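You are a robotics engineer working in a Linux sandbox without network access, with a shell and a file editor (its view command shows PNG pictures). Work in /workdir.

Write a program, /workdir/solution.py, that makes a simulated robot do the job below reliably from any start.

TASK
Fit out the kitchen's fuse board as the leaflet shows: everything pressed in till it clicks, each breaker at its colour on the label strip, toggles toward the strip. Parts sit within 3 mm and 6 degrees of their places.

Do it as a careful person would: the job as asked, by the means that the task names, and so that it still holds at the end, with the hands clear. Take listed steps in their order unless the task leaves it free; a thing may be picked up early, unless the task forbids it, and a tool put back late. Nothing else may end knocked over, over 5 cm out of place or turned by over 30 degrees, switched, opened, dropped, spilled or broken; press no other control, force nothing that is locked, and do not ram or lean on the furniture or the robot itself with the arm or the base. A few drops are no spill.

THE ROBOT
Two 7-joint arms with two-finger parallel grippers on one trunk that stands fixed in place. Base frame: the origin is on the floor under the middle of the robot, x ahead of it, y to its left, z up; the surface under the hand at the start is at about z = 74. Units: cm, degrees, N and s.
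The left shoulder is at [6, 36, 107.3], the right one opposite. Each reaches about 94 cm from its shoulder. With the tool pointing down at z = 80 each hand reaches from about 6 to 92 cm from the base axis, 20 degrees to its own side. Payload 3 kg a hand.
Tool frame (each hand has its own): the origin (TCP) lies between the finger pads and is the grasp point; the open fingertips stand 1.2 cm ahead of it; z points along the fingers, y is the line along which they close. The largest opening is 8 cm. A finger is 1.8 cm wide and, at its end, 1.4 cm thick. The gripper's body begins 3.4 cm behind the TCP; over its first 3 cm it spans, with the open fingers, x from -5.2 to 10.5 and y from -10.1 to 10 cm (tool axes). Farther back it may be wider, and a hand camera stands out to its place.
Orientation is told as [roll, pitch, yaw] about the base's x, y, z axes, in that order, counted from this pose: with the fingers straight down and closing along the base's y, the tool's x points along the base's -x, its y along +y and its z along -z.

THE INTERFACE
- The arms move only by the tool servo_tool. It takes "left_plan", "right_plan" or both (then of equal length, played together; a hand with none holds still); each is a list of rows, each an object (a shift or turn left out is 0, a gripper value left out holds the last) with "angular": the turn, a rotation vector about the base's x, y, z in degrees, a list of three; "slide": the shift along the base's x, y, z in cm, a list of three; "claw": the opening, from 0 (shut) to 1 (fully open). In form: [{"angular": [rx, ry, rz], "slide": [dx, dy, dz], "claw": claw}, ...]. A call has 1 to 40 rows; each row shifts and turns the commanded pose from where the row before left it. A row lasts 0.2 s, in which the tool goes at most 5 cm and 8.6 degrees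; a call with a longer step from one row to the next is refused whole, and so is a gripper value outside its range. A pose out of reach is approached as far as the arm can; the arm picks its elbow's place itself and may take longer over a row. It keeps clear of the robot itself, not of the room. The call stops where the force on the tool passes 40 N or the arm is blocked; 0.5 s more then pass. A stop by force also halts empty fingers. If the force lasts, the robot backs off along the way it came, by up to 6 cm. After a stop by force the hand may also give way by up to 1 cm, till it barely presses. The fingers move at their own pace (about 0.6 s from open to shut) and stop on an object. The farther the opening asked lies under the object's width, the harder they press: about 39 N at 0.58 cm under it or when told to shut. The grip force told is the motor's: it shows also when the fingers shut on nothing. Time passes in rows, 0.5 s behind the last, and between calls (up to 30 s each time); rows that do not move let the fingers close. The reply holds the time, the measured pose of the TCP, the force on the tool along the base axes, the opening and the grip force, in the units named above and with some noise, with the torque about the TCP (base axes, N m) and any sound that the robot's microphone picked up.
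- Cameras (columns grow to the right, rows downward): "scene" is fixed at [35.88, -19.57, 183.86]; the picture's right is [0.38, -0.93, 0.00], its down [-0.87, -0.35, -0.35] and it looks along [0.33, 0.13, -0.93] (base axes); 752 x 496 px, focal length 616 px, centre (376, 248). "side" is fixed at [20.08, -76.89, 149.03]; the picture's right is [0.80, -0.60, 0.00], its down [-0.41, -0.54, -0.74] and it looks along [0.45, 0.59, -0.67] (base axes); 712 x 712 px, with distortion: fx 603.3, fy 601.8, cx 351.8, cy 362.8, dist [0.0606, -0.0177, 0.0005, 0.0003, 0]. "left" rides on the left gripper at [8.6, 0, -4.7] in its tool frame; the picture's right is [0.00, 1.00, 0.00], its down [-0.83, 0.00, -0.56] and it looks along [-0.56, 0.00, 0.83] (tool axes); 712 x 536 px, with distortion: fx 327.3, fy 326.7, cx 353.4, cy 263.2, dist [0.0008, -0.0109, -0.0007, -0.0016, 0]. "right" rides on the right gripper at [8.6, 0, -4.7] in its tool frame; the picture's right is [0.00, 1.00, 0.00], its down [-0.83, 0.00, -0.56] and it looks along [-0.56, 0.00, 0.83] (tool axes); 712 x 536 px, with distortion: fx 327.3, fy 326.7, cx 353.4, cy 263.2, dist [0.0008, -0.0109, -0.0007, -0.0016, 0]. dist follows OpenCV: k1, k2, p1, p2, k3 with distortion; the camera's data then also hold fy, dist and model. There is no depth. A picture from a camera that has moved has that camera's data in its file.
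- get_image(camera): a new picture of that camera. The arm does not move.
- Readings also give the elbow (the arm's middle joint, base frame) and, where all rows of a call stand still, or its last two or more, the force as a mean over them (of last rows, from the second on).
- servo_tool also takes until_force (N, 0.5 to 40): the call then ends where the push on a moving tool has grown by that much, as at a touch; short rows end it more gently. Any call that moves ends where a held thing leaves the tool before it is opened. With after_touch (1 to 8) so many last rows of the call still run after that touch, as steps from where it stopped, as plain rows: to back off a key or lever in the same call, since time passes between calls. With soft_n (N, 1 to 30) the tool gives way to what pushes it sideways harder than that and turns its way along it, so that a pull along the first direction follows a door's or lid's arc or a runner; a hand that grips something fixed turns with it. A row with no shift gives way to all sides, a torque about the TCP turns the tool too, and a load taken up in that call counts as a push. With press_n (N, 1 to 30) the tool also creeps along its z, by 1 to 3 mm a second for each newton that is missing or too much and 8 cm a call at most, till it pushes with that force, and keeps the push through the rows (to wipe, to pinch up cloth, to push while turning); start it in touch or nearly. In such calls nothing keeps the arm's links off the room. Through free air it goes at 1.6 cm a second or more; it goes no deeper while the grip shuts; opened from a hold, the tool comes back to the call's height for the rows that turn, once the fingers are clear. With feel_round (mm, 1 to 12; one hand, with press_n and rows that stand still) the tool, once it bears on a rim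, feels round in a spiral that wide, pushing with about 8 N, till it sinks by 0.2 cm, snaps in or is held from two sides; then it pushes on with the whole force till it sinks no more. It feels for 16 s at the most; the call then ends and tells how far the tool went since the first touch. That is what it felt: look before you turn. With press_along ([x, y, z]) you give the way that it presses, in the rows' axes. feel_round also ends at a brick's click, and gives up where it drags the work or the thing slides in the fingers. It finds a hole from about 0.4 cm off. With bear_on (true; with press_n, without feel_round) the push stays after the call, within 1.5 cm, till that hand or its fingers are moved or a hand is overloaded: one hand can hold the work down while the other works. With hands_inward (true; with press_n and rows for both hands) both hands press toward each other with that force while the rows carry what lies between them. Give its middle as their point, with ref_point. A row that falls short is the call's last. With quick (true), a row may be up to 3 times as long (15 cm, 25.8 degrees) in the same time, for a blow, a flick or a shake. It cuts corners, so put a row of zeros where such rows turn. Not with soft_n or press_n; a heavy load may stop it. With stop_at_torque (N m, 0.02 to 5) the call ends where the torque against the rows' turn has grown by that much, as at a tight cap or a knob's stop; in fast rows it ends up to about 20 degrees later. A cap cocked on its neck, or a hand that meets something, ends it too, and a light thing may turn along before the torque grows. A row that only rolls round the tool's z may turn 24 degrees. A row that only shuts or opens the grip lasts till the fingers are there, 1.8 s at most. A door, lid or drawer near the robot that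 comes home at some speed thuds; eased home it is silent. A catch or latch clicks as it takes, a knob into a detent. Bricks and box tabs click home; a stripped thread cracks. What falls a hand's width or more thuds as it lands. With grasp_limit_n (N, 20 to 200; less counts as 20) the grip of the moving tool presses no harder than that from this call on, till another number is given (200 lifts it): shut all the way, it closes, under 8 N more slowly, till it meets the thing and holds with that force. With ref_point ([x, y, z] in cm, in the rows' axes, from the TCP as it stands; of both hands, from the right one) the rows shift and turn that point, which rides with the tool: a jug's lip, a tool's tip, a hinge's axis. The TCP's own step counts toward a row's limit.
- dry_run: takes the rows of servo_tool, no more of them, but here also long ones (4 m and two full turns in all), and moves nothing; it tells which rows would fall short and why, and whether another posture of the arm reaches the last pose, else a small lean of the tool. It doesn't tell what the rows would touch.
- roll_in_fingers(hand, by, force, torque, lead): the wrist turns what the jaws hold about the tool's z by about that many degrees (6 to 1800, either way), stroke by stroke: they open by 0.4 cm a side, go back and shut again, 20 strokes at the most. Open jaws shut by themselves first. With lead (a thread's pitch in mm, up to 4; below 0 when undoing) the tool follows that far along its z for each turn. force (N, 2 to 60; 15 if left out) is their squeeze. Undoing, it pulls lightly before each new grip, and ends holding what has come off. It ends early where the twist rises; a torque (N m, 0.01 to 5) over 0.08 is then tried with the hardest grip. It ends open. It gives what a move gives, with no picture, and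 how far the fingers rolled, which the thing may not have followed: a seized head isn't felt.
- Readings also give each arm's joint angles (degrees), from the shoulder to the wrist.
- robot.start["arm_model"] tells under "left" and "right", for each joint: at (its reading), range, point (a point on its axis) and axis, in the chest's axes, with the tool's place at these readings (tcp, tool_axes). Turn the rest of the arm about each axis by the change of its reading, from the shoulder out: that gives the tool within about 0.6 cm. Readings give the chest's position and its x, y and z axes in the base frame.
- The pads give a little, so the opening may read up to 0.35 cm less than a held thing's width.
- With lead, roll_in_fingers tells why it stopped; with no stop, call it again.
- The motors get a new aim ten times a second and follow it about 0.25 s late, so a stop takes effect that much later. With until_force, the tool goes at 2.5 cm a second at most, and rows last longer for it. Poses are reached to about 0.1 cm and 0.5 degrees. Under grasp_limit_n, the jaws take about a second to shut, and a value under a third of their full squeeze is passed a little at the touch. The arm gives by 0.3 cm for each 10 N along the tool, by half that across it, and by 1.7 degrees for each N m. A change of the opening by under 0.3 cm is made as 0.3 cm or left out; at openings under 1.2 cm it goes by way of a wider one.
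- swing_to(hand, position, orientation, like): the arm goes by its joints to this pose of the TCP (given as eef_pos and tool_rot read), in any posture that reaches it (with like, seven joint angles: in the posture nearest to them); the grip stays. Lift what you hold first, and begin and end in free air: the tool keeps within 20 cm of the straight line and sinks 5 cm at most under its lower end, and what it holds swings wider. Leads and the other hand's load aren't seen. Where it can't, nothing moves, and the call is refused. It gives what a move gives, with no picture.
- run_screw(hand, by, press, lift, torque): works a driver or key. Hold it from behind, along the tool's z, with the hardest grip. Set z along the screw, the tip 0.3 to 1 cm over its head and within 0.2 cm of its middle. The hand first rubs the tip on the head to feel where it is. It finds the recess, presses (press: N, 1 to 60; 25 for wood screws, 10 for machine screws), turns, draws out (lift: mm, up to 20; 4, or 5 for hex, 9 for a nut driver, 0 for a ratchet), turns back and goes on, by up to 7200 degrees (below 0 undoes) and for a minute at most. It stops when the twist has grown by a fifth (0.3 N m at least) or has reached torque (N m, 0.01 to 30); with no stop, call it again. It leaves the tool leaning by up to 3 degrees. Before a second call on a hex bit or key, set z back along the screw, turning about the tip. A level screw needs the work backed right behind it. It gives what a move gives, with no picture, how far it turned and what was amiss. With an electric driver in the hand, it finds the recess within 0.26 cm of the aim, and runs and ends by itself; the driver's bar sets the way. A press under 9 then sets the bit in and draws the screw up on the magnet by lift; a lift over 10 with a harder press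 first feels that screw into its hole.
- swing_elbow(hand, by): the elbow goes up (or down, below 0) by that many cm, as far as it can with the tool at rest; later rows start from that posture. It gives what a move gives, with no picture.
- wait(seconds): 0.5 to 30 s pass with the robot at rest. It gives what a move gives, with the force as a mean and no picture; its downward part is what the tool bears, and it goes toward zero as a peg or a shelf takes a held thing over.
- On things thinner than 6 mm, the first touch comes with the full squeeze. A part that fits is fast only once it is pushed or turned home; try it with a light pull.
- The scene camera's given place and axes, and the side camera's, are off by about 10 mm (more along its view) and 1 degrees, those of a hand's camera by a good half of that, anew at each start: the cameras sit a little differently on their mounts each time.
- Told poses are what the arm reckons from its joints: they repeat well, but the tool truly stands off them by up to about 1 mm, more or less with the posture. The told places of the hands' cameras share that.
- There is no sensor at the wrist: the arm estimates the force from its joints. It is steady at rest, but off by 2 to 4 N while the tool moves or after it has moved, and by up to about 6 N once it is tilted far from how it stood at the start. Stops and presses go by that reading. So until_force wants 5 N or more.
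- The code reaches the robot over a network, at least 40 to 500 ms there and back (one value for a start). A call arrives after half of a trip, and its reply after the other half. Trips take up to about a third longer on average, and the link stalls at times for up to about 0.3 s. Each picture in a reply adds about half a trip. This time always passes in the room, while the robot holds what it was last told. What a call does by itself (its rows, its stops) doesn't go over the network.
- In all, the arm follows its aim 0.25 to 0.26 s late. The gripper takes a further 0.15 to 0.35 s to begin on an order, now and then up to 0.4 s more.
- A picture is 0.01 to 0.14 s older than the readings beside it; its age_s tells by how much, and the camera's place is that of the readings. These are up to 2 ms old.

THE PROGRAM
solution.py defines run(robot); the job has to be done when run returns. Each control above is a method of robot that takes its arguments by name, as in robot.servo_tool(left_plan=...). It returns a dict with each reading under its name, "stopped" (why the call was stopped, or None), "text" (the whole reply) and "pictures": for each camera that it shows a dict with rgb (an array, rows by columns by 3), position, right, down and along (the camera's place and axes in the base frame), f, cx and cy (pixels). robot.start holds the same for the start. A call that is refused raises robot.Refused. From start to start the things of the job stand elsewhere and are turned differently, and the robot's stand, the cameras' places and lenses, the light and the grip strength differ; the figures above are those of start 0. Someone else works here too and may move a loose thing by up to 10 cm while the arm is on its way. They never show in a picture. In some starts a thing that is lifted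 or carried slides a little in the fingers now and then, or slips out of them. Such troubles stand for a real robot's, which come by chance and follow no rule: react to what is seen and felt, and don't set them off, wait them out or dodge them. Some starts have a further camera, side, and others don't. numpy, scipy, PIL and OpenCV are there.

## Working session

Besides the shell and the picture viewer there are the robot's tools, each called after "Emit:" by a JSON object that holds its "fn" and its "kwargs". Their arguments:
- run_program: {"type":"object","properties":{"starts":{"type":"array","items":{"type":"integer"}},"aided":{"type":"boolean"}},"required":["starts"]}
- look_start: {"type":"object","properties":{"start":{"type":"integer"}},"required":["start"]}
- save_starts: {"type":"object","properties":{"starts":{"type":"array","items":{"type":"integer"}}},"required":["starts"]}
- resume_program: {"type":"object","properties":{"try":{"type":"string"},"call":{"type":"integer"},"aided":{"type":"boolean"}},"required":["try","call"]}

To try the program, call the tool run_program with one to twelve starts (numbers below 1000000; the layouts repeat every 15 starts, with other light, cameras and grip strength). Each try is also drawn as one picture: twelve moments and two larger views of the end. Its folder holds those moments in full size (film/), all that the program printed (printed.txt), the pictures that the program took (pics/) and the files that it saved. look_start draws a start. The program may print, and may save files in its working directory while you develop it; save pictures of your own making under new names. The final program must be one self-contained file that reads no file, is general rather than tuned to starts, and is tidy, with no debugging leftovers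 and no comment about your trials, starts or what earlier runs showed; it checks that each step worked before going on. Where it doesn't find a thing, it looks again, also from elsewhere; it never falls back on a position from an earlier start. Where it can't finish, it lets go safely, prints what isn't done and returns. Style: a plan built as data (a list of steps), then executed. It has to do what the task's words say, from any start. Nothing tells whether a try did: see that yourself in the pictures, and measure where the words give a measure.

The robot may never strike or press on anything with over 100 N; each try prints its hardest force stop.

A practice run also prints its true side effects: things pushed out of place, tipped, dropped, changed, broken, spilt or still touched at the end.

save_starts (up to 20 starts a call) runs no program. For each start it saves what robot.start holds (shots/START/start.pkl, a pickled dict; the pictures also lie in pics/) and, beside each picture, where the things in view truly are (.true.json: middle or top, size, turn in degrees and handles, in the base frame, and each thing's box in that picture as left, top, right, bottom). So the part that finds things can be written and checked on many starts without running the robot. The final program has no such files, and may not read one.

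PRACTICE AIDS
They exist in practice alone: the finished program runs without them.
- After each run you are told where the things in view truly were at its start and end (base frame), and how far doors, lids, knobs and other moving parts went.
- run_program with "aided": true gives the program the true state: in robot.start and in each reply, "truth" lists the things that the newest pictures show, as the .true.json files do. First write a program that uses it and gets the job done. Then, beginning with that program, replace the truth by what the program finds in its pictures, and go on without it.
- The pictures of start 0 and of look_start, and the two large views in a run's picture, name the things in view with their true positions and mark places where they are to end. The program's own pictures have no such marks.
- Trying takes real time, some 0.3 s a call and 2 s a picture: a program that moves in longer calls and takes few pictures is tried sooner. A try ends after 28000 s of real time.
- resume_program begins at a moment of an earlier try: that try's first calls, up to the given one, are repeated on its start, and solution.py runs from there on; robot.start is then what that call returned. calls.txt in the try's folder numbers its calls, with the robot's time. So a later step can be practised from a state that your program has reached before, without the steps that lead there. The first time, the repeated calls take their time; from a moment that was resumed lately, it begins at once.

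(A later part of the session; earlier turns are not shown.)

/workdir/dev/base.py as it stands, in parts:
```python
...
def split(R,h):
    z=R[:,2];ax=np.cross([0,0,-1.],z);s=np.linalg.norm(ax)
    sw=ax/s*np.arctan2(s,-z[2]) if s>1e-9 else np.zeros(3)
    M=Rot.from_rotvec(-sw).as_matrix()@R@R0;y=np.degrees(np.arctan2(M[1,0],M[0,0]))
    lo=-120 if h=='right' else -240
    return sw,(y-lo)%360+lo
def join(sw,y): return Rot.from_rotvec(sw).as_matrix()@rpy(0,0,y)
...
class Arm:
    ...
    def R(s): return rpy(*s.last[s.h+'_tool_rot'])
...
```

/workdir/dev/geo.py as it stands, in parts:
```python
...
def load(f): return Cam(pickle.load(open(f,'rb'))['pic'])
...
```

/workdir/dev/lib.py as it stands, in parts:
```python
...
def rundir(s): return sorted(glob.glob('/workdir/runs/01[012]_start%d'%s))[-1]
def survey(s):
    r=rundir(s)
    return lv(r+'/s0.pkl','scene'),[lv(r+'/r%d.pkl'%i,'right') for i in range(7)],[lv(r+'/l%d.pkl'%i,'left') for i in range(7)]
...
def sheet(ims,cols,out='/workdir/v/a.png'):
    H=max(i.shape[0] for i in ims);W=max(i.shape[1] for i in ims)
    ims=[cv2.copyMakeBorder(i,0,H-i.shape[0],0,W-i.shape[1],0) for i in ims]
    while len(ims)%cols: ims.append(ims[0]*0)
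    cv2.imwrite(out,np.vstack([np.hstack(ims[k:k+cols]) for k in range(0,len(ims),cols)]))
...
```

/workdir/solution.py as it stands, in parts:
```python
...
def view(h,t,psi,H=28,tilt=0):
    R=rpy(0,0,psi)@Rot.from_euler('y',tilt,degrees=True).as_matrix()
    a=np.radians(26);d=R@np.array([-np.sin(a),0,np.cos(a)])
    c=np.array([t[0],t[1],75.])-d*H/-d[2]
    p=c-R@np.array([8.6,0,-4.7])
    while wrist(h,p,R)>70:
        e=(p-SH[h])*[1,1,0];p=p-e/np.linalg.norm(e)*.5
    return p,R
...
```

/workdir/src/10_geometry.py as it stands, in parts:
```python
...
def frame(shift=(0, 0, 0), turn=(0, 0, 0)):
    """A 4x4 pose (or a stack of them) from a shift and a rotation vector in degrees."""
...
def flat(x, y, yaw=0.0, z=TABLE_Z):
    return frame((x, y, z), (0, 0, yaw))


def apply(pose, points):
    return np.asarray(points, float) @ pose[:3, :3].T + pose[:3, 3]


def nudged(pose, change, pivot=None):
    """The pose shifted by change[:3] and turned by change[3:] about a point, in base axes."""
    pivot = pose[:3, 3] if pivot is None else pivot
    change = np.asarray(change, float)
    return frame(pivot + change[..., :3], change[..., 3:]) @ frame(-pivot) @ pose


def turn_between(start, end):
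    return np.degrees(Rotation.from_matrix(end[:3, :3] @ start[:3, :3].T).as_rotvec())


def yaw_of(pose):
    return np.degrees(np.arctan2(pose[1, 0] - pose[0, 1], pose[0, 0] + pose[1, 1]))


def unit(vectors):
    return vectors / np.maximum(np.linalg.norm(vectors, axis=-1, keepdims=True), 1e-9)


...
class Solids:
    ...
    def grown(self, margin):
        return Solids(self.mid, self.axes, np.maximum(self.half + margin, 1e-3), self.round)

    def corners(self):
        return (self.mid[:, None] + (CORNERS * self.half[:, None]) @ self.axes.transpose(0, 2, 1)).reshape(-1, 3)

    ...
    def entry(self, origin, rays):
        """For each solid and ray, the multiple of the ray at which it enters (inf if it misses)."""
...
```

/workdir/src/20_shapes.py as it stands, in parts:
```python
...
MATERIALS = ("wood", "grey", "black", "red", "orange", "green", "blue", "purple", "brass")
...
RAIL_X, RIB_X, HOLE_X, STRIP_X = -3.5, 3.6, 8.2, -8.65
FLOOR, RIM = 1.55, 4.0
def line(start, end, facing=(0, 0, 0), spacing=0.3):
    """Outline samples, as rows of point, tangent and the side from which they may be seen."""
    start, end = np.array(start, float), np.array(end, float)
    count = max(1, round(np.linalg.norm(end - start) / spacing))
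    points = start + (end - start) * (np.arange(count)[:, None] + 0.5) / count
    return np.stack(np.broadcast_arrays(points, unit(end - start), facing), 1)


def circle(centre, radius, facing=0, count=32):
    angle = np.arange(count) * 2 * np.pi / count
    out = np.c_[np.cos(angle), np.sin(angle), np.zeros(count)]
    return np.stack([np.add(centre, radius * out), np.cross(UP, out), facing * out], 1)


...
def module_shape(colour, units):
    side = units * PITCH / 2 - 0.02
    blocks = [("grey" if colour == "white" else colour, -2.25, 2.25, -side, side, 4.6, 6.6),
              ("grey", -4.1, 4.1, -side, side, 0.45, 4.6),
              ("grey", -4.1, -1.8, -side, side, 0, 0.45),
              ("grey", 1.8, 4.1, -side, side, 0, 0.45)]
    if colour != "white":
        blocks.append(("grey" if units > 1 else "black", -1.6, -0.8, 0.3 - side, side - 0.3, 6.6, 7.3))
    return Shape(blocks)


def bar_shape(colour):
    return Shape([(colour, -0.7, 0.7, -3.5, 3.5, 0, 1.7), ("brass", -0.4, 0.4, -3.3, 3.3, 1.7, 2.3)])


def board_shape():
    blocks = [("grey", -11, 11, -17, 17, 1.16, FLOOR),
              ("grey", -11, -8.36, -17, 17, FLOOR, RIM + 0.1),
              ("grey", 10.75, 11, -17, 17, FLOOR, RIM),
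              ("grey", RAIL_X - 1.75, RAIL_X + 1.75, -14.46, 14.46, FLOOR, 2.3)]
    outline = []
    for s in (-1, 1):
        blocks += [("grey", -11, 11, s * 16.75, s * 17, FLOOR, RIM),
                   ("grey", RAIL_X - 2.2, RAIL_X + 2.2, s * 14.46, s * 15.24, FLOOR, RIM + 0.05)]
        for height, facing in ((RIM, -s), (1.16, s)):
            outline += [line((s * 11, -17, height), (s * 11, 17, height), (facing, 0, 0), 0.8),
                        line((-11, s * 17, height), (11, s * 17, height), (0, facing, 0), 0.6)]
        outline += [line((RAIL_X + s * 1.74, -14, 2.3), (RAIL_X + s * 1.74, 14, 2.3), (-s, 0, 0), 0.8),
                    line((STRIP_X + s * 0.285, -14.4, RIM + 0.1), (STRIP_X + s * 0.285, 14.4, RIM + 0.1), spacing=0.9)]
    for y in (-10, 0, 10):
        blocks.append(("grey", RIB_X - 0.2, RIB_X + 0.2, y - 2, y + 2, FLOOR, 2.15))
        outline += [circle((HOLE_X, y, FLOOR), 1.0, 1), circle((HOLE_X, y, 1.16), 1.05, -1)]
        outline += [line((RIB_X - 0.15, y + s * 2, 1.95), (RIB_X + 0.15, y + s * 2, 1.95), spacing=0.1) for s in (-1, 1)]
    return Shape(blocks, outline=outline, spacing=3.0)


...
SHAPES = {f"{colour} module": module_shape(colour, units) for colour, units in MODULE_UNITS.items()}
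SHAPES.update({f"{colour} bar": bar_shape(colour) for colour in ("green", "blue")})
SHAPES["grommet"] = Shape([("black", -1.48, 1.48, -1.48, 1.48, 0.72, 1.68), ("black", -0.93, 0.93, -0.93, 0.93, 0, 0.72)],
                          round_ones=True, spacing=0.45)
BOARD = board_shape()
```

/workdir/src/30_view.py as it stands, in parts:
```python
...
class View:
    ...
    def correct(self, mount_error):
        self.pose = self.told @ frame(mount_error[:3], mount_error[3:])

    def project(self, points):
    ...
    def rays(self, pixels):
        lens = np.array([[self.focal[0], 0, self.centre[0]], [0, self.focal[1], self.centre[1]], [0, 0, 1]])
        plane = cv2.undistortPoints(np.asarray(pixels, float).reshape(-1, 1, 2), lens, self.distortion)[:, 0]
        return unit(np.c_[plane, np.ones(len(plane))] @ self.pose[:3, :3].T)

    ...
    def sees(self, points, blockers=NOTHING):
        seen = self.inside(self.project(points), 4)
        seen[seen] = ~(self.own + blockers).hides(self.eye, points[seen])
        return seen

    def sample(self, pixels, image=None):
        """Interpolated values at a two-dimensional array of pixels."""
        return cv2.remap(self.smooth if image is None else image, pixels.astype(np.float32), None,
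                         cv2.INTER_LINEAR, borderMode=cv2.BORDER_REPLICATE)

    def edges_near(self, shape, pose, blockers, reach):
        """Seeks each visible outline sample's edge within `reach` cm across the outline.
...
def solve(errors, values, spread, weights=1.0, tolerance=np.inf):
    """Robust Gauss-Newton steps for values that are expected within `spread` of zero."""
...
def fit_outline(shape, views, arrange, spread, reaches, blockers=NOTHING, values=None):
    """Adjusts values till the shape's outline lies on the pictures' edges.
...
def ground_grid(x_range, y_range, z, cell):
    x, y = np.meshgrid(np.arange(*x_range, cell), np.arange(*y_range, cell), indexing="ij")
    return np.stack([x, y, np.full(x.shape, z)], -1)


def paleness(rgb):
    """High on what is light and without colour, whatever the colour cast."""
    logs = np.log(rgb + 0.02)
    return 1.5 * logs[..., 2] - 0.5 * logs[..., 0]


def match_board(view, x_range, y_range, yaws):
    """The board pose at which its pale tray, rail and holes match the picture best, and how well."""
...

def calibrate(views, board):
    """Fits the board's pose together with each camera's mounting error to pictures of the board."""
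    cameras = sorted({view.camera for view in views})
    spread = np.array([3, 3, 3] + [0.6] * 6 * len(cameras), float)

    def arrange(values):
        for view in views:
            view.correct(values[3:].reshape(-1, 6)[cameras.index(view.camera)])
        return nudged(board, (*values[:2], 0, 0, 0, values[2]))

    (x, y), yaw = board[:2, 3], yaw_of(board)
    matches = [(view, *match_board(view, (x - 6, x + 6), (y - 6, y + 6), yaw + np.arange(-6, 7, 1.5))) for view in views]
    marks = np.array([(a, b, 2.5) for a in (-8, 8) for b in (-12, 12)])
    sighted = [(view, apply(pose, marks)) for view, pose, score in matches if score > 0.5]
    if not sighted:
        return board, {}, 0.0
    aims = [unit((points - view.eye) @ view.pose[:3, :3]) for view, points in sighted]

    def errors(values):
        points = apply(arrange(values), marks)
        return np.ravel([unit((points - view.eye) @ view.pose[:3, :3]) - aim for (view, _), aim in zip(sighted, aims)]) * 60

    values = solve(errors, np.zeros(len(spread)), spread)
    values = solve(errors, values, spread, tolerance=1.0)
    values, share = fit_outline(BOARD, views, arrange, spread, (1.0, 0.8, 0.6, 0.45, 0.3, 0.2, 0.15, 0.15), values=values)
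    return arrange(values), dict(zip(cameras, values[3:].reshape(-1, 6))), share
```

```bash
cd /workdir/src && python3 - <<'E'
s=open('30_view.py').read()
i=s.index('def calibrate(')
s=s[:i]+'''def sight_board(view, guess):
    """The board's pose as this one picture has it, or None."""
    (x, y), yaw = guess[:2, 3], yaw_of(guess)
    rough, score = match_board(view, (x - 6, x + 6), (y - 6, y + 6), yaw + np.arange(-6, 7, 1.5))
    if score < 0.5:
        return None
    tries = []
    for height in (0, -1, 1):
        def arrange(values):
            return nudged(rough, np.r_[values[:3] + height * unit(view.eye - rough[:3, 3]), values[3:]])

        values, share = fit_outline(BOARD, [view], arrange, [1.0] * 6, (0.8, 0.6, 0.45, 0.3, 0.2, 0.15, 0.15))
        tries.append((share, arrange(values)))
    share, pose = max(tries, key=lambda entry: entry[0])
    return pose if share > 0.75 else None


def calibrate(sightings):
    """The board's pose and each camera's mounting error that explain pairs of (view, board as seen)."""
    board = flat(*np.median([(*pose[:2, 3], yaw_of(pose)) for _, pose in sightings], axis=0))
    cameras = sorted({view.camera for view, _ in sightings})
    marks = np.array([(x, y, FLOOR) for x in (-8, 8) for y in (-10, 10)])

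    def errors(values):
        points, mounts = apply(nudged(board, (*values[:2], 0, 0, 0, values[2])), marks), values[3:].reshape(-1, 2, 3)
        return np.ravel([apply(np.linalg.inv(view.told @ frame(*mounts[cameras.index(view.camera)])), points)
                         - apply(np.linalg.inv(view.pose) @ pose, marks) for view, pose in sightings]) / 0.1

    spread = np.array([3, 3, 3] + [0.6] * 6 * len(cameras), float)
    values = solve(errors, np.zeros(len(spread)), spread)
    values = solve(errors, values, spread, tolerance=1.5)
    return nudged(board, (*values[:2], 0, 0, 0, values[2])), dict(zip(cameras, values[3:].reshape(-1, 6)))

'''
open('30_view.py','w').write(s)
E
cat > ../dev/t_cal.py <<'E'
exec(open('/workdir/dev/lib.py').read())
out={}
for s in range(30,44):
    t=time.time();S,R,L=survey(s)
    b,sc=match_board(S,(55,95),(-45,35),np.arange(-30,31,3))
    sg=[(v,sight_board(v,b)) for v in R[3:]+L[3:]];ok=''.join('x' if p is None else '.' for v,p in sg);sg=[x for x in sg if x[1] is not None]
    B,err=calibrate(sg)
    Br,er=calibrate([x for x in sg if x[0].camera=='right'])
    res=[]
    for v,p in sg:
        M=v.told@frame(err[v.camera][:3],err[v.camera][3:])@np.linalg.inv(v.told)@p
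        res.append(np.r_[M[:3,3]-B[:3,3],turn_between(B,M)])
    res=np.array(res)
    print(s,ok,B[:2,3],round(yaw_of(B),2),'R',Br[:2,3],round(yaw_of(Br),2),'rms',np.sqrt((res**2).mean(0)).round(2),'t %.1f'%(time.time()-t))
    out[s]=(B,err)
pickle.dump(out,open('/workdir/dev/cal.pk','wb'))
E
cd ../dev && python3 t_cal.py
```

```text
30 ........ [ 74.949 -16.989] -0.05 R [ 74.915 -16.976] 0.5 rms [0.03 0.01 0.02 0.09 0.09 0.03] t 2.0
31 ...x...x [ 74.999 -17.023] 0.0 R [ 75.025 -17.043] -0.21 rms [0.02 0.02 0.01 0.07 0.07 0.02] t 1.9
32 ........ [ 75.019 -17.044] 0.68 R [ 75.051 -17.025] 0.2 rms [0.03 0.03 0.01 0.2  0.08 0.04] t 1.9
33 ...x.... [ 75.012 -16.97 ] -0.7 R [ 74.989 -17.07 ] -0.08 rms [0.04 0.07 0.06 0.34 0.28 0.13] t 1.9
34 ..x..... [ 74.965 -16.963] 0.53 R [ 74.997 -16.963] -0.07 rms [0.03 0.07 0.05 0.12 0.15 0.04] t 1.9
35 ...x.... [ 74.977 -17.045] -0.04 R [ 75.016 -17.078] -0.48 rms [0.02 0.02 0.02 0.09 0.14 0.02] t 2.0
36 ...x.... [ 75.031 -17.047] -0.15 R [ 75.018 -17.054] -0.09 rms [0.01 0.01 0.02 0.03 0.16 0.03] t 2.1
37 x..x.... [ 75.02  -16.962] -0.08 R [ 75.026 -17.026] 0.37 rms [0.02 0.02 0.   0.09 0.1  0.04] t 2.0
38 ........ [ 75.02  -17.041] 0.08 R [ 75.057 -17.084] 0.04 rms [0.04 0.04 0.01 0.04 0.08 0.03] t 2.1
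39 ........ [ 75.071 -16.875] 0.15 R [ 75.07  -16.878] -0.01 rms [0.01 0.01 0.02 0.08 0.13 0.03] t 1.9
40 x....... [ 74.991 -17.045] -0.33 R [ 74.983 -17.07 ] -0.07 rms [0.01 0.02 0.01 0.08 0.1  0.03] t 1.9
41 ........ [ 75.002 -17.083] -0.29 R [ 75.006 -17.122] -0.0 rms [0.02 0.04 0.02 0.08 0.2  0.04] t 2.0
42 ........ [ 74.981 -16.957] 0.1 R [ 74.991 -16.998] 0.32 rms [0.03 0.11 0.03 0.09 0.25 0.05] t 2.1
43 ......xx [74.954 -6.966] 0.15 R [74.921 -6.962] 0.28 rms [0.02 0.02 0.03 0.09 0.16 0.04] t 2.0
```

```bash
cd /workdir/dev && cat > t_b.py <<'E'
exec(open('/workdir/dev/lib.py').read())
cal=pickle.load(open('cal.pk','rb'))
ims=[]
acc={}
for s in range(30,44):
    S,R,L=survey(s);B,err=cal[s];o=[]
    for v in R[3:]+L[3:]:
        rough,sc=match_board(v,(69,81),(B[1,3]-6,B[1,3]+6),np.arange(-6,7,1.5))
        v.correct(err[v.camera])
        arr=lambda x:nudged(B,x)
        x,sh=fit_outline(BOARD,[v],arr,[.3]*6,(.3,.2,.15,.15));P=arr(x)
        o.append('%.2f/%.1f/%.2f'%(sc,np.linalg.norm((rough-B)[:2,3]),sh))
        pts,px,n,st=v.edges_near(BOARD,P,NOTHING,.2)
        e=((px-v.project(pts))*n).sum(1)*np.linalg.norm(pts-v.eye,axis=1)/v.focal[0]
        loc=apply(np.linalg.inv(P),pts)
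        for l,ee,ss,nn,p in zip(loc,e,st,n,pts):
            l=l.round(2)
            if abs(l[0]-8.2)<1.1 and abs(l[1])<12: k='hole%.2f'%l[2];d=(l-[8.2,round(l[1],-1),l[2]])
            elif abs(l[0]-3.6)<.3 and abs(l[1])<13: k='rib';d=np.array([0,l[1]-round(l[1],-1),0])
            elif abs(l[1])==17: k='side%.2f'%l[2];d=np.array([0,l[1],0])
            else: k='x%.2f z%.2f'%(l[0],l[2]);d=np.array([1.,0,0])
            sg=np.sign((v.project(p+.01*d)-v.project(p))@nn)
            acc.setdefault(k,[]).append((ee*sg,ss))
    print(s,*o)
for k,a in acc.items():
    a=np.array(a);print(k,len(a),'median %.3f mad %.3f strength %.3f'%(np.median(a[:,0]),np.median(abs(a[:,0]-np.median(a[:,0]))),np.median(a[:,1])))
E
python3 t_b.py
```

```text
30 0.68/0.5/0.95 0.68/0.1/0.96 0.65/0.4/0.96 0.65/0.4/0.96 0.67/1.1/0.94 0.64/0.7/0.99 0.65/0.5/0.95 0.62/0.7/0.96
31 0.60/2.0/0.97 0.59/1.0/0.95 0.55/1.6/0.95 0.58/4.7/0.95 0.61/0.5/0.92 0.60/0.5/0.98 0.58/0.5/0.95 0.56/4.7/0.96
32 0.68/0.7/0.95 0.66/1.0/0.98 0.64/0.5/0.92 0.64/1.5/0.97 0.70/0.7/0.93 0.69/0.5/0.97 0.68/0.5/0.91 0.70/0.5/0.96
33 0.65/1.5/0.96 0.65/0.7/0.96 0.60/1.6/0.91 0.61/4.3/0.96 0.69/0.5/0.93 0.65/0.5/0.98 0.67/1.0/0.96 0.66/0.7/0.97
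34 0.65/0.5/0.94 0.61/0.7/0.94 0.61/1.5/0.94 0.58/0.0/0.95 0.67/1.1/0.94 0.63/0.7/0.96 0.68/0.5/0.93 0.72/0.7/0.96
35 0.64/1.6/0.95 0.65/1.1/0.95 0.59/2.0/0.93 0.59/4.5/0.95 0.71/1.1/0.94 0.72/0.7/0.98 0.70/0.0/0.94 0.72/0.5/0.96
36 0.64/1.0/0.94 0.65/0.5/0.95 0.58/1.1/0.91 0.60/4.0/0.96 0.67/0.5/0.92 0.67/1.0/0.96 0.68/0.5/0.90 0.66/0.7/0.95
37 0.64/2.0/0.95 0.64/1.0/0.95 0.60/1.6/0.92 0.61/4.4/0.95 0.71/1.1/0.93 0.70/0.5/0.97 0.72/0.5/0.91 0.71/0.5/0.96
38 0.65/0.7/0.93 0.64/0.5/0.97 0.61/1.1/0.92 0.61/1.1/0.96 0.64/1.0/0.94 0.65/0.7/0.97 0.66/0.5/0.90 0.65/0.7/0.94
39 0.66/0.5/0.96 0.65/0.4/0.97 0.63/0.6/0.93 0.59/4.0/0.96 0.68/1.6/0.92 0.67/0.4/0.98 0.68/1.0/0.94 0.69/1.2/0.96
40 0.66/0.5/0.96 0.65/0.7/0.97 0.64/1.4/0.95 0.59/0.5/0.96 0.70/0.5/0.93 0.68/0.7/0.98 0.67/0.7/0.95 0.69/0.5/0.96
41 0.70/0.0/0.95 0.68/0.5/0.98 0.67/1.1/0.95 0.68/0.7/0.97 0.70/1.8/0.95 0.66/1.0/0.98 0.70/0.5/0.94 0.70/0.7/0.96
42 0.66/1.1/0.97 0.66/1.0/0.96 0.61/2.1/0.96 0.59/0.5/0.95 0.67/1.0/0.92 0.65/0.0/0.97 0.65/1.4/0.96 0.65/1.1/0.96
43 0.66/1.1/0.95 0.65/1.5/0.96 0.64/2.1/0.92 0.59/5.3/0.92 0.62/1.1/0.98 0.64/0.7/0.97 0.59/2.0/0.96 0.66/4.8/0.94
x-11.00 z4.00 2870 median 0.021 mad 0.012 strength 0.222
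side4.00 5905 median 0.008 mad 0.009 strength 0.236
x-5.24 z2.30 2067 median 0.050 mad 0.009 strength 0.117
x-8.93 z4.10 859 median -0.011 mad 0.010 strength 0.262
x-8.94 z4.10 2432 median -0.011 mad 0.011 strength 0.265
x11.00 z4.00 3962 median -0.003 mad 0.011 strength 0.212
x-1.76 z2.30 2282 median -0.010 mad 0.042 strength 0.095
x-8.36 z4.10 1734 median -0.016 mad 0.012 strength 0.162
x-8.37 z4.10 1580 median -0.016 mad 0.013 strength 0.155
hole1.55 5097 median 0.010 mad 0.009 strength 0.320
rib 1297 median 0.063 mad 0.052 strength 0.117
x-11.00 z1.16 1201 median 0.016 mad 0.012 strength 0.164
side1.16 74 median -0.003 mad 0.010 strength 0.182
```

```bash
cd /workdir/src && python3 - <<'E'
s=open('30_view.py').read()
i=s.index('def paleness(');j=s.index('def calibrate(')
s=s[:i]+'''def match_board(view):
    """Where the pale tray with its rail and holes best matches a picture from afar, or None."""
    x, y, _ = ground_grid((-13.5, 13.6), (-19.5, 19.6), 0, 0.5).transpose(2, 0, 1)
    look = 1.0 * ((abs(x) < 11) & (abs(y) < 17)) - 0.3 * ((abs(x - RAIL_X) < 1.75) & (abs(y) < 15))
    look -= 1.5 * (np.hypot(x - HOLE_X, (y + 5) % 10 - 5) < 1.1) * (abs(y) < 12)
    look = ndimage.gaussian_filter(look, 1.0).astype(np.float32)
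    pale = np.log(view.smooth + 0.02) @ np.float32([-0.5, 0, 1.5])
    best, pose = 0.6, None
    for yaw in range(-45, 46, 3):
        grid = apply(flat(70, 0, yaw), ground_grid((-60, 60), (-70, 70), 2.5, 0.5))
        score = cv2.matchTemplate(view.sample(view.project(grid), pale), look, cv2.TM_CCOEFF_NORMED)
        i, j = np.unravel_index(score.argmax(), score.shape)
        if score[i, j] > best:
            best, pose = score[i, j], flat(*grid[i + x.shape[0] // 2, j + x.shape[1] // 2, :2], yaw)
    return pose


def sight_board(view, guess, within):
    """The board's pose as this one picture has it, sought up to `within` cm from a guess, or None."""
    if view.sees(apply(guess, BOARD.outline[:, 0])).mean() < 0.5:
        return None
    steps = 1.2 * np.arange(-round(within / 1.2), round(within / 1.2) + 1)
    for shift in sorted(itertools.product(steps, steps, [0]), key=np.linalg.norm):
        start = frame(shift) @ guess
        values, share = fit_outline(BOARD, [view], lambda v: nudged(start, v), [1.0] * 6,
                                    (1.0, 0.8, 0.6, 0.45, 0.3, 0.2, 0.15, 0.15))
        if share > 0.85:
            return nudged(start, values)
    return None


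'''+s[j:]
open('30_view.py','w').write(s)
s=open('20_shapes.py').read()
s=s.replace("outline += [circle((HOLE_X, y, FLOOR), 1.0, 1), circle((HOLE_X, y, 1.16), 1.05, -1)]","outline.append(circle((HOLE_X, y, FLOOR), 1.0, 1))")
s=s.replace("RAIL_X + s * 1.74","RAIL_X + s * 1.71").replace("y + s * 2, 1.95","y + s * 2.02, 1.95")
open('20_shapes.py','w').write(s)
E
cat > ../dev/t_cal.py <<'E'
exec(open('/workdir/dev/lib.py').read())
out={}
for s in range(30,44):
    t=time.time();S,R,L=survey(s)
    b=match_board(S);sg=[];ok=''
    for V in (R,L):
      for i in (4,0,1,2,3,5,6):
        v=V[i];p=sight_board(v,b,2.4 if sg else 4.8);ok+='x' if p is None else '.'
        if p is not None: sg.append((v,p));b=flat(*p[:2,3],yaw_of(p))
    B,err=calibrate(sg)
    Br,er=calibrate([x for x in sg if x[0].camera=='right'])
    res=[]
    for v,p in sg:
        M=v.told@frame(err[v.camera][:3],err[v.camera][3:])@np.linalg.inv(v.told)@p
        res.append(np.r_[M[:3,3]-B[:3,3],turn_between(B,M)])
    res=np.array(res)
    p=sight_board(S,B,4.8)
    print(s,ok,B[:2,3],round(yaw_of(B),2),'R',Br[:2,3],round(yaw_of(Br),2),'rms',np.sqrt((res**2).mean(0)).round(2),'t %.1f'%(time.time()-t),None if p is None else np.r_[p[:3,3]-B[:3,3],turn_between(B,p)].round(1))
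    out[s]=(B,err)
pickle.dump(out,open('/workdir/dev/cal.pk','wb'))
E
cd ../dev && python3 t_cal.py
```

```text
30 ...x......x... [ 74.946 -16.99 ] -0.05 R [ 74.922 -16.977] -0.02 rms [0.03 0.02 0.04 0.09 0.26 0.03] t 1.0 [ 0.3  2.   0.9 -0.2  0.1  0.6]
31 ...x....x.x... [ 74.994 -17.024] -0.02 R [ 75.008 -17.033] -0.06 rms [0.01 0.02 0.01 0.08 0.06 0.03] t 3.0 [-2.4 -2.2 -1.7 -0.4  0.6 -0.9]
32 ...x......x... [ 75.006 -17.077] 0.09 R [ 75.054 -17.026] -0.01 rms [0.05 0.05 0.02 0.13 0.09 0.05] t 1.9 [-1.7  1.5 -0.1  0.4  0.1  0.4]
33 .x.x......x... [ 75.018 -16.946] -0.15 R [ 74.989 -17.043] -0.08 rms [0.05 0.08 0.04 0.2  0.25 0.06] t 4.3 None
34 ...x......x... [ 74.954 -16.968] 0.1 R [ 74.99  -16.961] 0.02 rms [0.03 0.03 0.03 0.08 0.21 0.04] t 1.1 [ 1.5  2.   0.5  0.  -0.7  0.6]
35 ...x......x... [ 74.982 -17.047] -0.03 R [ 75.005 -17.064] -0.09 rms [0.03 0.02 0.02 0.07 0.12 0.04] t 2.2 [ 1.  -3.5 -0.7 -0.8 -0.7 -0.2]
36 ...x......x... [ 75.031 -17.038] -0.06 R [ 75.014 -17.048] -0.01 rms [0.02 0.03 0.02 0.08 0.26 0.04] t 1.4 [-1.   2.4 -0.3  0.5 -0.2  0.7]
37 ...x..x...x... [ 75.026 -16.965] -0.02 R [ 75.031 -17.017] -0.02 rms [0.03 0.04 0.02 0.1  0.19 0.03] t 4.1 None
38 ...x......x... [ 75.019 -17.045] 0.05 R [ 75.058 -17.087] -0.0 rms [0.04 0.04 0.02 0.07 0.09 0.04] t 1.0 [-0.2  0.6 -0.4  0.2 -0.4  0.5]
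39 ...x......x... [ 75.069 -16.882] 0.04 R [ 75.066 -16.871] 0.06 rms [0.02 0.53 0.02 0.13 0.16 0.06] t 3.6 None
40 ...x......x... [ 75.003 -17.028] -0.04 R [ 74.993 -17.049] -0.01 rms [0.01 0.03 0.01 0.08 0.11 0.04] t 0.9 [ 0.5  1.   1.7  0.3 -0.7  0.8]
41 ...x......x... [ 75.005 -17.076] -0.09 R [ 75.009 -17.125] -0.12 rms [0.02 0.05 0.01 0.09 0.15 0.03] t 2.0 [-2.4 -1.2  0.3 -0.7  0.7  1.2]
42 ...x......x... [ 74.979 -16.939] 0.03 R [ 74.984 -16.934] 0.02 rms [0.02 0.02 0.02 0.1  0.1  0.03] t 3.5 None
43 ..xx......x..x [74.992 -6.962] 0.02 R [74.95  -6.953] 0.1 rms [0.03 0.02 0.04 0.1  0.1  0.05] t 3.1 [-1.2 -2.3 -0.5 -0.3  0.4 -0.6]
```

```bash
cd /workdir/dev && cat >> lib.py <<'E'
NAMES={'cable grommet':'grommet','green earth bar':'green bar','blue neutral bar':'blue bar','red main switch':'red module','black trip switch':'black module','white blank':'white module'}
def kind_of(n): return NAMES.get(n) or (n.split()[0]+' module' if n.endswith('breaker') else None)
def truth(s):
    T=json.load(open('/workdir/shots/%d/pics/000_scene.true.json'%(s%15)))['things']
    A=[t for v in pickle.load(open(rundir(s)+'/truth.pk','rb')).values() if v for t in v]+T
    out=[]
    for t in A:
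        k=kind_of(t['name'])
        if k and not any(np.hypot(*(p[:2,3]-t['centre'][:2]))<.5 for _,p in out): out.append((k,flat(*t['centre'][:2],t['yaw']+90)))
    return out
def calsurvey(s):
    S,R,L=survey(s);B,err=pickle.load(open('/workdir/dev/cal.pk','rb'))[s]
    for v in R+L: v.correct(err[v.camera])
    return S,R,L,B
E
cat > t_dims.py <<'E'
exec(open('/workdir/dev/lib.py').read())
acc={};D=[]
for s in range(30,44):
    S,R,L,B=calsurvey(s);T=truth(s)
    for i,(k,P) in enumerate(T):
        bl=sum((SHAPES[a].solids.at(b) for j,(a,b) in enumerate(T) if j!=i),BOARD.solids.at(B)).grown(.15)
        V=[v for v in R+L if np.linalg.norm(v.eye-P[:3,3])<42];sh=SHAPES[k]
        arr=lambda x:nudged(P,(x[0],x[1],0,0,0,x[2]))
        x,q=fit_outline(sh,V,arr,[.3,.3,2],(.3,.2,.15),bl);D.append((k,x,q));Q=arr(x)
        for v in V:
            pts,px,n,st=v.edges_near(sh,Q,bl,.25)
            loc=apply(np.linalg.inv(Q),pts)
            for l,p,u,nn,ss in zip(loc,pts,px,n,st):
                if ss<.02: continue
                J=np.array([(v.project(p+.01*Q[:3,a])-v.project(p))@nn/.01 for a in range(3)])
                e=(u-v.project(p))@nn
                acc.setdefault(k,[]).append(np.r_[l,J,e,ss])
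for k in SHAPES:
    x=np.array([d[1] for d in D if d[0]==k]);q=[d[2] for d in D if d[0]==k]
    print(k,len(x),'mean',x.mean(0),'sd',x.std(0),'share %.2f min %.2f'%(np.mean(q),min(q)))
pickle.dump(acc,open('dims.pk','wb'))
for k,a in acc.items():
    a=np.array(a);l=a[:,:3];J=a[:,3:6];e=a[:,6];cols={}
    sh=SHAPES[k]
    if k=='grommet':
        r=np.hypot(l[:,0],l[:,1])
        for z in np.unique(l[:,2].round(2)):
            for rr in np.unique(r.round(2)):
                m=(abs(l[:,2]-z)<.006)&(abs(r-rr)<.006)
                if m.sum()>20: cols['r%.2f@%.2f'%(rr,z)]=m*(J[:,:2]*l[:,:2]).sum(1)/r;cols['z%.2f'%z]=m*J[:,2]
    else:
        C=sh.solids.corners()
        for ax in range(3):
            tog=l[:,2]>6.61
            for val in np.unique((C[:,ax] if ax==2 else abs(C[:,ax])).round(3)):
                m=abs((l[:,ax] if ax==2 else abs(l[:,ax]))-val)<1e-3
                if m.sum()>20: cols['xyz'[ax]+'%.2f'%val]=m*J[:,ax]*(1 if ax==2 else np.sign(l[:,ax]))
    A=np.array(list(cols.values())).T;x=np.zeros(A.shape[1])
    for _ in range(15):
        w=1/(1+((e-A@x)/.6)**2);x=np.linalg.solve(A.T*w@A+np.eye(len(x)),A.T*w@e)
    print(k,{n:round(float(v),2) for n,v in zip(cols,x)})
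E
python3 t_dims.py
```

```text
red module 14 mean [0.006 0.033 0.082] sd [0.055 0.058 0.333] share 0.71 min 0.57
black module 28 mean [ 0.018 -0.    -0.045] sd [0.059 0.077 0.383] share 0.67 min 0.56
purple module 42 mean [-0.004 -0.012  0.002] sd [0.058 0.083 0.302] share 0.76 min 0.56
blue module 14 mean [0.011 0.046 0.09 ] sd [0.068 0.087 0.334] share 0.77 min 0.70
orange module 14 mean [ 0.013 -0.017  0.226] sd [0.07  0.061 0.34 ] share 0.75 min 0.63
green module 14 mean [0.002 0.035 0.135] sd [0.046 0.067 0.336] share 0.80 min 0.71
white module 14 mean [-0.012  0.025  0.127] sd [0.064 0.077 0.294] share 0.82 min 0.73
green bar 14 mean [ 0.055 -0.037  0.123] sd [0.047 0.082 0.278] share 0.70 min 0.59
blue bar 28 mean [ 0.04   0.038 -0.083] sd [0.051 0.074 0.378] share 0.74 min 0.51
grommet 42 mean [ 0.003 -0.008 -0.   ] sd [0.061 0.084 0.   ] share 0.87 min 0.68
grommet {'r0.93@0.00': 0.37, 'z0.00': 0.43, 'r1.48@0.72': 0.03, 'z0.72': 0.04, 'r1.48@1.68': 0.01, 'z1.68': -0.05}
green bar {'x0.40': -0.01, 'x0.70': 0.03, 'y3.30': -0.0, 'y3.50': -0.01, 'z0.00': 0.0, 'z1.70': 0.05, 'z2.30': 0.07}
blue bar {'x0.40': -0.04, 'x0.70': 0.02, 'y3.30': -0.05, 'y3.50': -0.01, 'z0.00': 0.0, 'z1.70': 0.03, 'z2.30': 0.01}
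red module {'x0.80': -0.04, 'x1.60': -0.1, 'x1.80': 0.0, 'x2.25': -0.01, 'x4.10': -0.01, 'y1.48': 0.06, 'y1.78': -0.03, 'z0.00': 0.1, 'z0.45': 0.06, 'z4.60': 0.04, 'z6.60': -0.01, 'z7.30': -0.02}
black module {'x0.80': -0.06, 'x1.60': -0.1, 'x1.80': -0.01, 'x2.25': -0.02, 'x4.10': -0.01, 'y1.48': 0.05, 'y1.78': -0.03, 'z0.00': 0.09, 'z0.45': 0.07, 'z4.60': 0.04, 'z6.60': 0.01, 'z7.30': -0.02}
purple module {'x0.80': -0.02, 'x1.60': -0.11, 'x1.80': -0.02, 'x2.25': -0.03, 'x4.10': -0.01, 'y0.58': 0.03, 'y0.88': -0.03, 'z0.00': 0.09, 'z0.45': -0.16, 'z4.60': 0.05, 'z6.60': 0.01, 'z7.30': -0.01}
blue module {'x0.80': -0.02, 'x1.60': -0.1, 'x1.80': -0.04, 'x2.25': -0.02, 'x4.10': -0.01, 'y0.58': 0.03, 'y0.88': -0.02, 'z0.00': 0.13, 'z0.45': -0.17, 'z4.60': 0.06, 'z6.60': 0.02, 'z7.30': -0.01}
orange module {'x0.80': -0.08, 'x1.60': -0.11, 'x1.80': -0.01, 'x2.25': -0.02, 'x4.10': -0.02, 'y0.58': 0.02, 'y0.88': -0.02, 'z0.00': 0.14, 'z0.45': 0.0, 'z4.60': 0.04, 'z6.60': -0.01, 'z7.30': -0.04}
green module {'x0.80': -0.1, 'x1.60': -0.09, 'x1.80': 0.0, 'x2.25': -0.01, 'x4.10': -0.01, 'y0.58': 0.03, 'y0.88': -0.03, 'z0.00': 0.17, 'z0.45': -0.11, 'z4.60': 0.03, 'z6.60': -0.02, 'z7.30': -0.05}
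white module {'x1.80': -0.02, 'x2.25': -0.03, 'x4.10': -0.01, 'y0.88': -0.01, 'z0.00': 0.25, 'z0.45': -0.1, 'z4.60': -0.03, 'z6.60': 0.02}
```

```bash
cd /workdir/src && python3 - <<'E'
s=open('20_shapes.py').read()
s=s.replace("PITCH / 2 - 0.02","PITCH / 2 - 0.04").replace("0.45, 4.6)","0.4, 4.62)").replace("0, 0.45)","0, 0.4)").replace("4.6, 6.6)","4.62, 6.6)").replace("-1.6, -0.8, 0.3 - side, side - 0.3","-1.5, -0.75, 0.25 - side, side - 0.25")
s=s.replace("0, 1.7), (\"brass\", -0.4, 0.4, -3.3, 3.3, 1.7, 2.3)","0, 1.72), (\"brass\", -0.39, 0.39, -3.3, 3.3, 1.72, 2.33)")
s=s.replace("-1.48, 1.48, -1.48, 1.48, 0.72, 1.68","-1.49, 1.49, -1.49, 1.49, 0.75, 1.65").replace("0.93, 0, 0.72","0.93, 0, 0.75")
open('20_shapes.py','w').write(s)
E
cd ../dev && cat > t_col.py <<'E'
exec(open('/workdir/dev/lib.py').read())
data=[]
for s in range(30,44):
    S,R,L,B=calsurvey(s);T=truth(s);row=[]
    p=sight_board(S,B,4.8)
    if p is not None: S.pose=B@np.linalg.inv(p)@S.told
    allS=sum((SHAPES[a].solids.at(b) for a,b in T),BOARD.solids.at(B))
    for v in ([S] if p is not None else [])+R+L:
        fl=apply(B,ground_grid((0,7),(-14,14),FLOOR+.05,.5).reshape(-1,3));fl=fl[v.sees(fl,allS.grown(0.02))]
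        w=np.median(v.sample(v.project(fl)[None])[0],0) if len(fl)>50 else np.full(3,np.nan)
        g=ground_grid((57,88),(-68,36),74,1.).reshape(-1,3);g=g[v.sees(g,allS.grown(0.5))&(np.linalg.norm(g-v.eye,axis=1)<(45 if v.camera!='scene' else 999))]
        wd=v.sample(v.project(g)[None])[0];wood=np.median(wd,0)
        row.append((w,wood))
        data+=[(s,v.camera,v.name,'wood',wd[::3],w,wood)]
        for k,P in T:
            sh=SHAPES[k]
            if v.camera!='scene' and np.linalg.norm(v.eye-P[:3,3])>45: continue
            pts=apply(P,sh.skin[:,0]);n=unit(sh.skin[:,1])@P[:3,:3].T
            ok=((unit(v.eye-pts)*n).sum(1)>.4)&v.sees(pts+.1*n,allS)
            if ok.sum()<2: continue
            c=v.sample(v.project(pts[ok])[None])[0]
            for m in set(sh.skin_materials[ok]): data.append((s,v.camera,v.name,MATERIALS[m],c[sh.skin_materials[ok]==m],w,wood))
    if s<34:
        print(s,'floor',*['%.2f/%.2f'%(w[1],w[0]/w[2]) for w,_ in row]);print('   wood',*['%.2f/%.2f'%(w[1],w[0]/w[2]) for _,w in row])
pickle.dump(data,open('col.pk','wb'))
col={'wood':(120,160,200),'grey':(150,150,150),'black':(0,0,0),'red':(0,0,255),'orange':(0,128,255),'green':(0,170,0),'blue':(255,80,0),'purple':(200,0,160),'brass':(0,220,220)}
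ims=[np.full((600,600,3),255,np.uint8) for _ in range(3)]
rng=np.random.default_rng(0)
for i in rng.permutation(len(data)):
    s,cam,nm,m,c,w,wood=data[i]
    W=np.nanmedian([d[5] for d in data if d[0]==s and d[1]==cam],0) if False else w
    if np.isnan(W).any(): continue
    l=np.log(c/W+.03);l=l[rng.random(len(l))<(.15 if m in('wood','grey') else .6)]
    a=l[:,0]-l[:,1];b=(l[:,0]+l[:,1])/2-l[:,2];y=np.log((c/W).max(1)+.03)[:len(l)] if False else l.max(1)
    for im,(u,vv) in zip(ims,((a,b),(b,y),(a,y))):
        im[np.clip(300-vv*160,0,599).astype(int),np.clip(300+u*160,0,599).astype(int)]=col[m]
for im in ims:
    for t in np.arange(-1.5,2,.5): cv2.line(im,(int(300+t*160),590),(int(300+t*160),599),(0,0,0));cv2.line(im,(0,int(300-t*160)),(9,int(300-t*160)),(0,0,0))
sheet(ims,3)
E
python3 t_col.py
```

```text
30 floor 0.78/0.99 0.80/0.94 0.79/0.95 nan/nan 0.68/0.95 0.68/0.95 0.71/0.94 0.71/0.94 0.81/0.92 0.84/0.92 nan/nan 0.76/0.92 0.75/0.92 0.80/0.92 0.75/0.92
   wood 0.44/1.60 0.46/1.49 0.45/1.52 0.44/1.49 0.40/1.49 0.37/1.47 0.43/1.52 0.40/1.53 0.39/1.49 0.43/1.49 0.36/1.52 0.44/1.46 0.42/1.45 0.48/1.45 0.42/1.48
31 floor 0.72/1.16 0.71/1.10 0.73/1.11 nan/nan 0.67/1.10 0.64/1.11 0.67/1.10 0.69/1.10 0.85/1.05 0.75/1.07 nan/nan 0.70/1.07 0.75/1.07 0.72/1.06 0.76/1.06
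   wood 0.41/1.93 0.40/1.76 0.43/1.78 0.42/1.79 0.40/1.80 0.34/1.78 0.40/1.82 0.39/1.81 0.41/1.76 0.39/1.77 0.39/1.80 0.39/1.73 0.43/1.72 0.44/1.70 0.43/1.73
32 floor 1.00/1.03 0.88/1.04 0.91/1.04 nan/nan 0.87/1.05 0.76/1.05 0.80/1.05 0.97/1.04 0.81/1.05 0.80/1.05 nan/nan 0.77/1.05 0.81/1.06 0.82/1.06 0.89/1.05
   wood 0.62/1.68 0.51/1.67 0.55/1.66 0.51/1.68 0.54/1.67 0.46/1.67 0.51/1.69 0.57/1.67 0.44/1.72 0.44/1.73 0.45/1.76 0.44/1.71 0.46/1.70 0.51/1.70 0.49/1.69
33 floor 0.78/1.09 0.76/1.10 nan/nan 0.83/1.09 0.76/1.10 0.70/1.09 0.77/1.09 0.81/1.05 0.81/1.05 nan/nan 0.75/1.05 0.75/1.05 0.75/1.05 0.74/1.05
   wood 0.47/1.75 0.46/1.76 0.43/1.76 0.51/1.74 0.42/1.73 0.42/1.80 0.42/1.79 0.41/1.71 0.42/1.74 0.40/1.73 0.42/1.71 0.42/1.68 0.45/1.68 0.40/1.71
```

View /workdir/v/a.png

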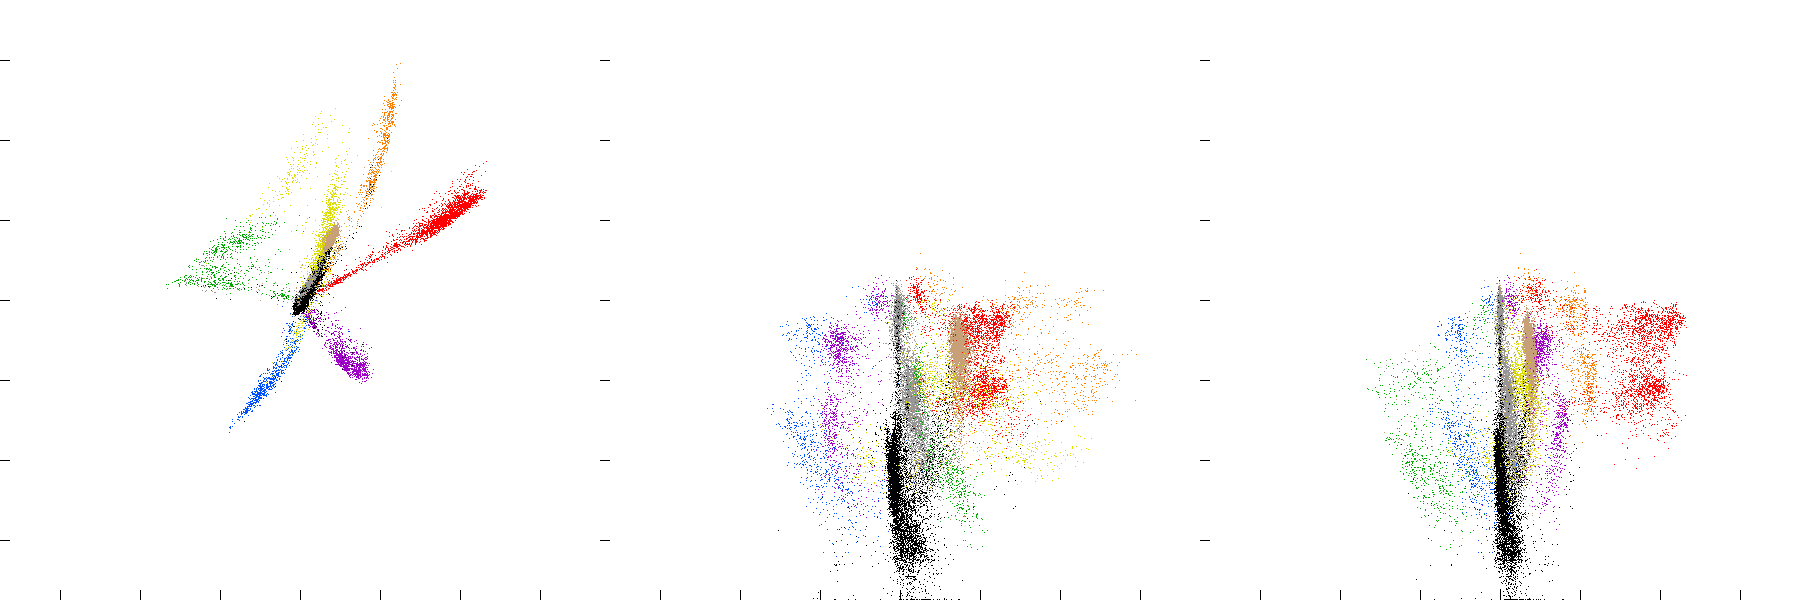

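```bash
cd /workdir/dev && cat > t_col2.py <<'E'
exec(open('/workdir/dev/lib.py').read())
data=pickle.load(open('col.pk','rb'));W={}
for d in data:
    if d[3]=='wood': W.setdefault(d[:2],[]).append(d[5])
W={k:np.nanmedian(v,0) for k,v in W.items()}
for m in MATERIALS:
    l=np.log(np.concatenate([d[4]/W[d[:2]] for d in data if d[3]==m and d[1]!='scene'])+.03)
    F=np.c_[l[:,0]-l[:,1],(l[:,0]+l[:,1])/2-l[:,2],l.max(1)];F=F[::max(1,len(F)//6000)]
    K=1 if m=='wood' else 2
    q=np.percentile(F[:,2],[25,75][:K]);mu=np.array([np.r_[np.median(F[:,:2],0),y] for y in q]);sd=np.full((K,3),.2)
    for _ in range(30):
        d2=(((F[:,None]-mu)/sd)**2).sum(2);p=(1+d2/4)**-3.5/sd.prod(1);r=p/p.sum(1,keepdims=True);u=r*7/(4+d2)
        mu=(u.T@F)/u.sum(0)[:,None];sd=np.sqrt(np.einsum('nk,nkj->kj',u,(F[:,None]-mu)**2)/r.sum(0)[:,None])
    for k in range(K): print(m,mu[k].round(2),sd[k].round(2),r[:,k].mean().round(2))
S,R,L,B=calsurvey(43);p=sight_board(S,B,4.8);S.pose=B@np.linalg.inv(p)@S.told
r=S.rays(np.array([(366,156),(472,248),(425,70),(559,185)])/0.7814)
bot=S.eye+r[:2]*((74.2-S.eye[2])/r[:2,2])[:,None];w=bot[1]-bot[0];print(bot,np.linalg.norm(w))
for i in (0,1):
    t=((bot[i]-S.eye)@w)/(r[2+i]@w);P=S.eye+t*r[2+i];print(P,P-bot[i])
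for z in (92,96,100,104):
    top=S.eye+r[2:]*((z-S.eye[2])/r[2:,2])[:,None];print(z,np.linalg.norm(top[0]-top[1]),top-bot)
E
python3 t_col2.py
```

```text
wood [ 0.19  0.37 -0.32] [0.02 0.03 0.13] 1.0
grey [ 0.06  0.09 -0.71] [0.03 0.04 0.18] 0.7
grey [ 0.   -0.01 -0.12] [0.01 0.02 0.14] 0.3
black [ 0.06  0.07 -1.41] [0.04 0.06 0.22] 0.38
black [ 0.   -0.03 -1.05] [0.01 0.02 0.21] 0.62
red [ 0.9   0.53 -0.55] [0.09 0.07 0.12] 0.47
red [ 0.86  0.48 -0.16] [0.19 0.12 0.08] 0.53
orange [ 0.56  1.12 -0.48] [0.02 0.11 0.14] 0.46
orange [ 0.44  0.75 -0.1 ] [0.06 0.16 0.18] 0.54
green [-0.47  0.29 -1.08] [0.11 0.08 0.13] 0.6
green [-0.53  0.1  -0.55] [0.16 0.03 0.17] 0.4
blue [-0.11 -0.39 -1.02] [0.06 0.11 0.3 ] 0.43
blue [-0.29 -0.63 -0.68] [0.05 0.06 0.29] 0.57
purple [ 0.36 -0.38 -0.86] [0.05 0.08 0.17] 0.49
purple [ 0.26 -0.38 -0.26] [0.05 0.06 0.11] 0.51
brass [ 0.04  0.34 -0.99] [0.13 0.43 0.1 ] 0.34
brass [ 0.14  0.39 -0.51] [0.05 0.17 0.15] 0.66
[[ 93.752   0.242  74.2  ]
 [ 93.223 -40.084  74.2  ]] 40.32973767446932
[107.782   0.058 103.821] [14.031 -0.184 29.621]
[106.187 -40.254 102.129] [12.964 -0.17  27.929]
92 45.601268657467386 [[23.18   2.371 17.8  ]
 [20.46  -2.788 17.8  ]]
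96 43.6979735585313 [[20.084  1.507 21.8  ]
 [17.5   -1.754 21.8  ]]
100 41.794678459595204 [[16.988  0.642 25.8  ]
 [14.54  -0.72  25.8  ]]
104 39.89138336065912 [[13.892 -0.223 29.8  ]
 [11.579  0.314 29.8  ]]
```

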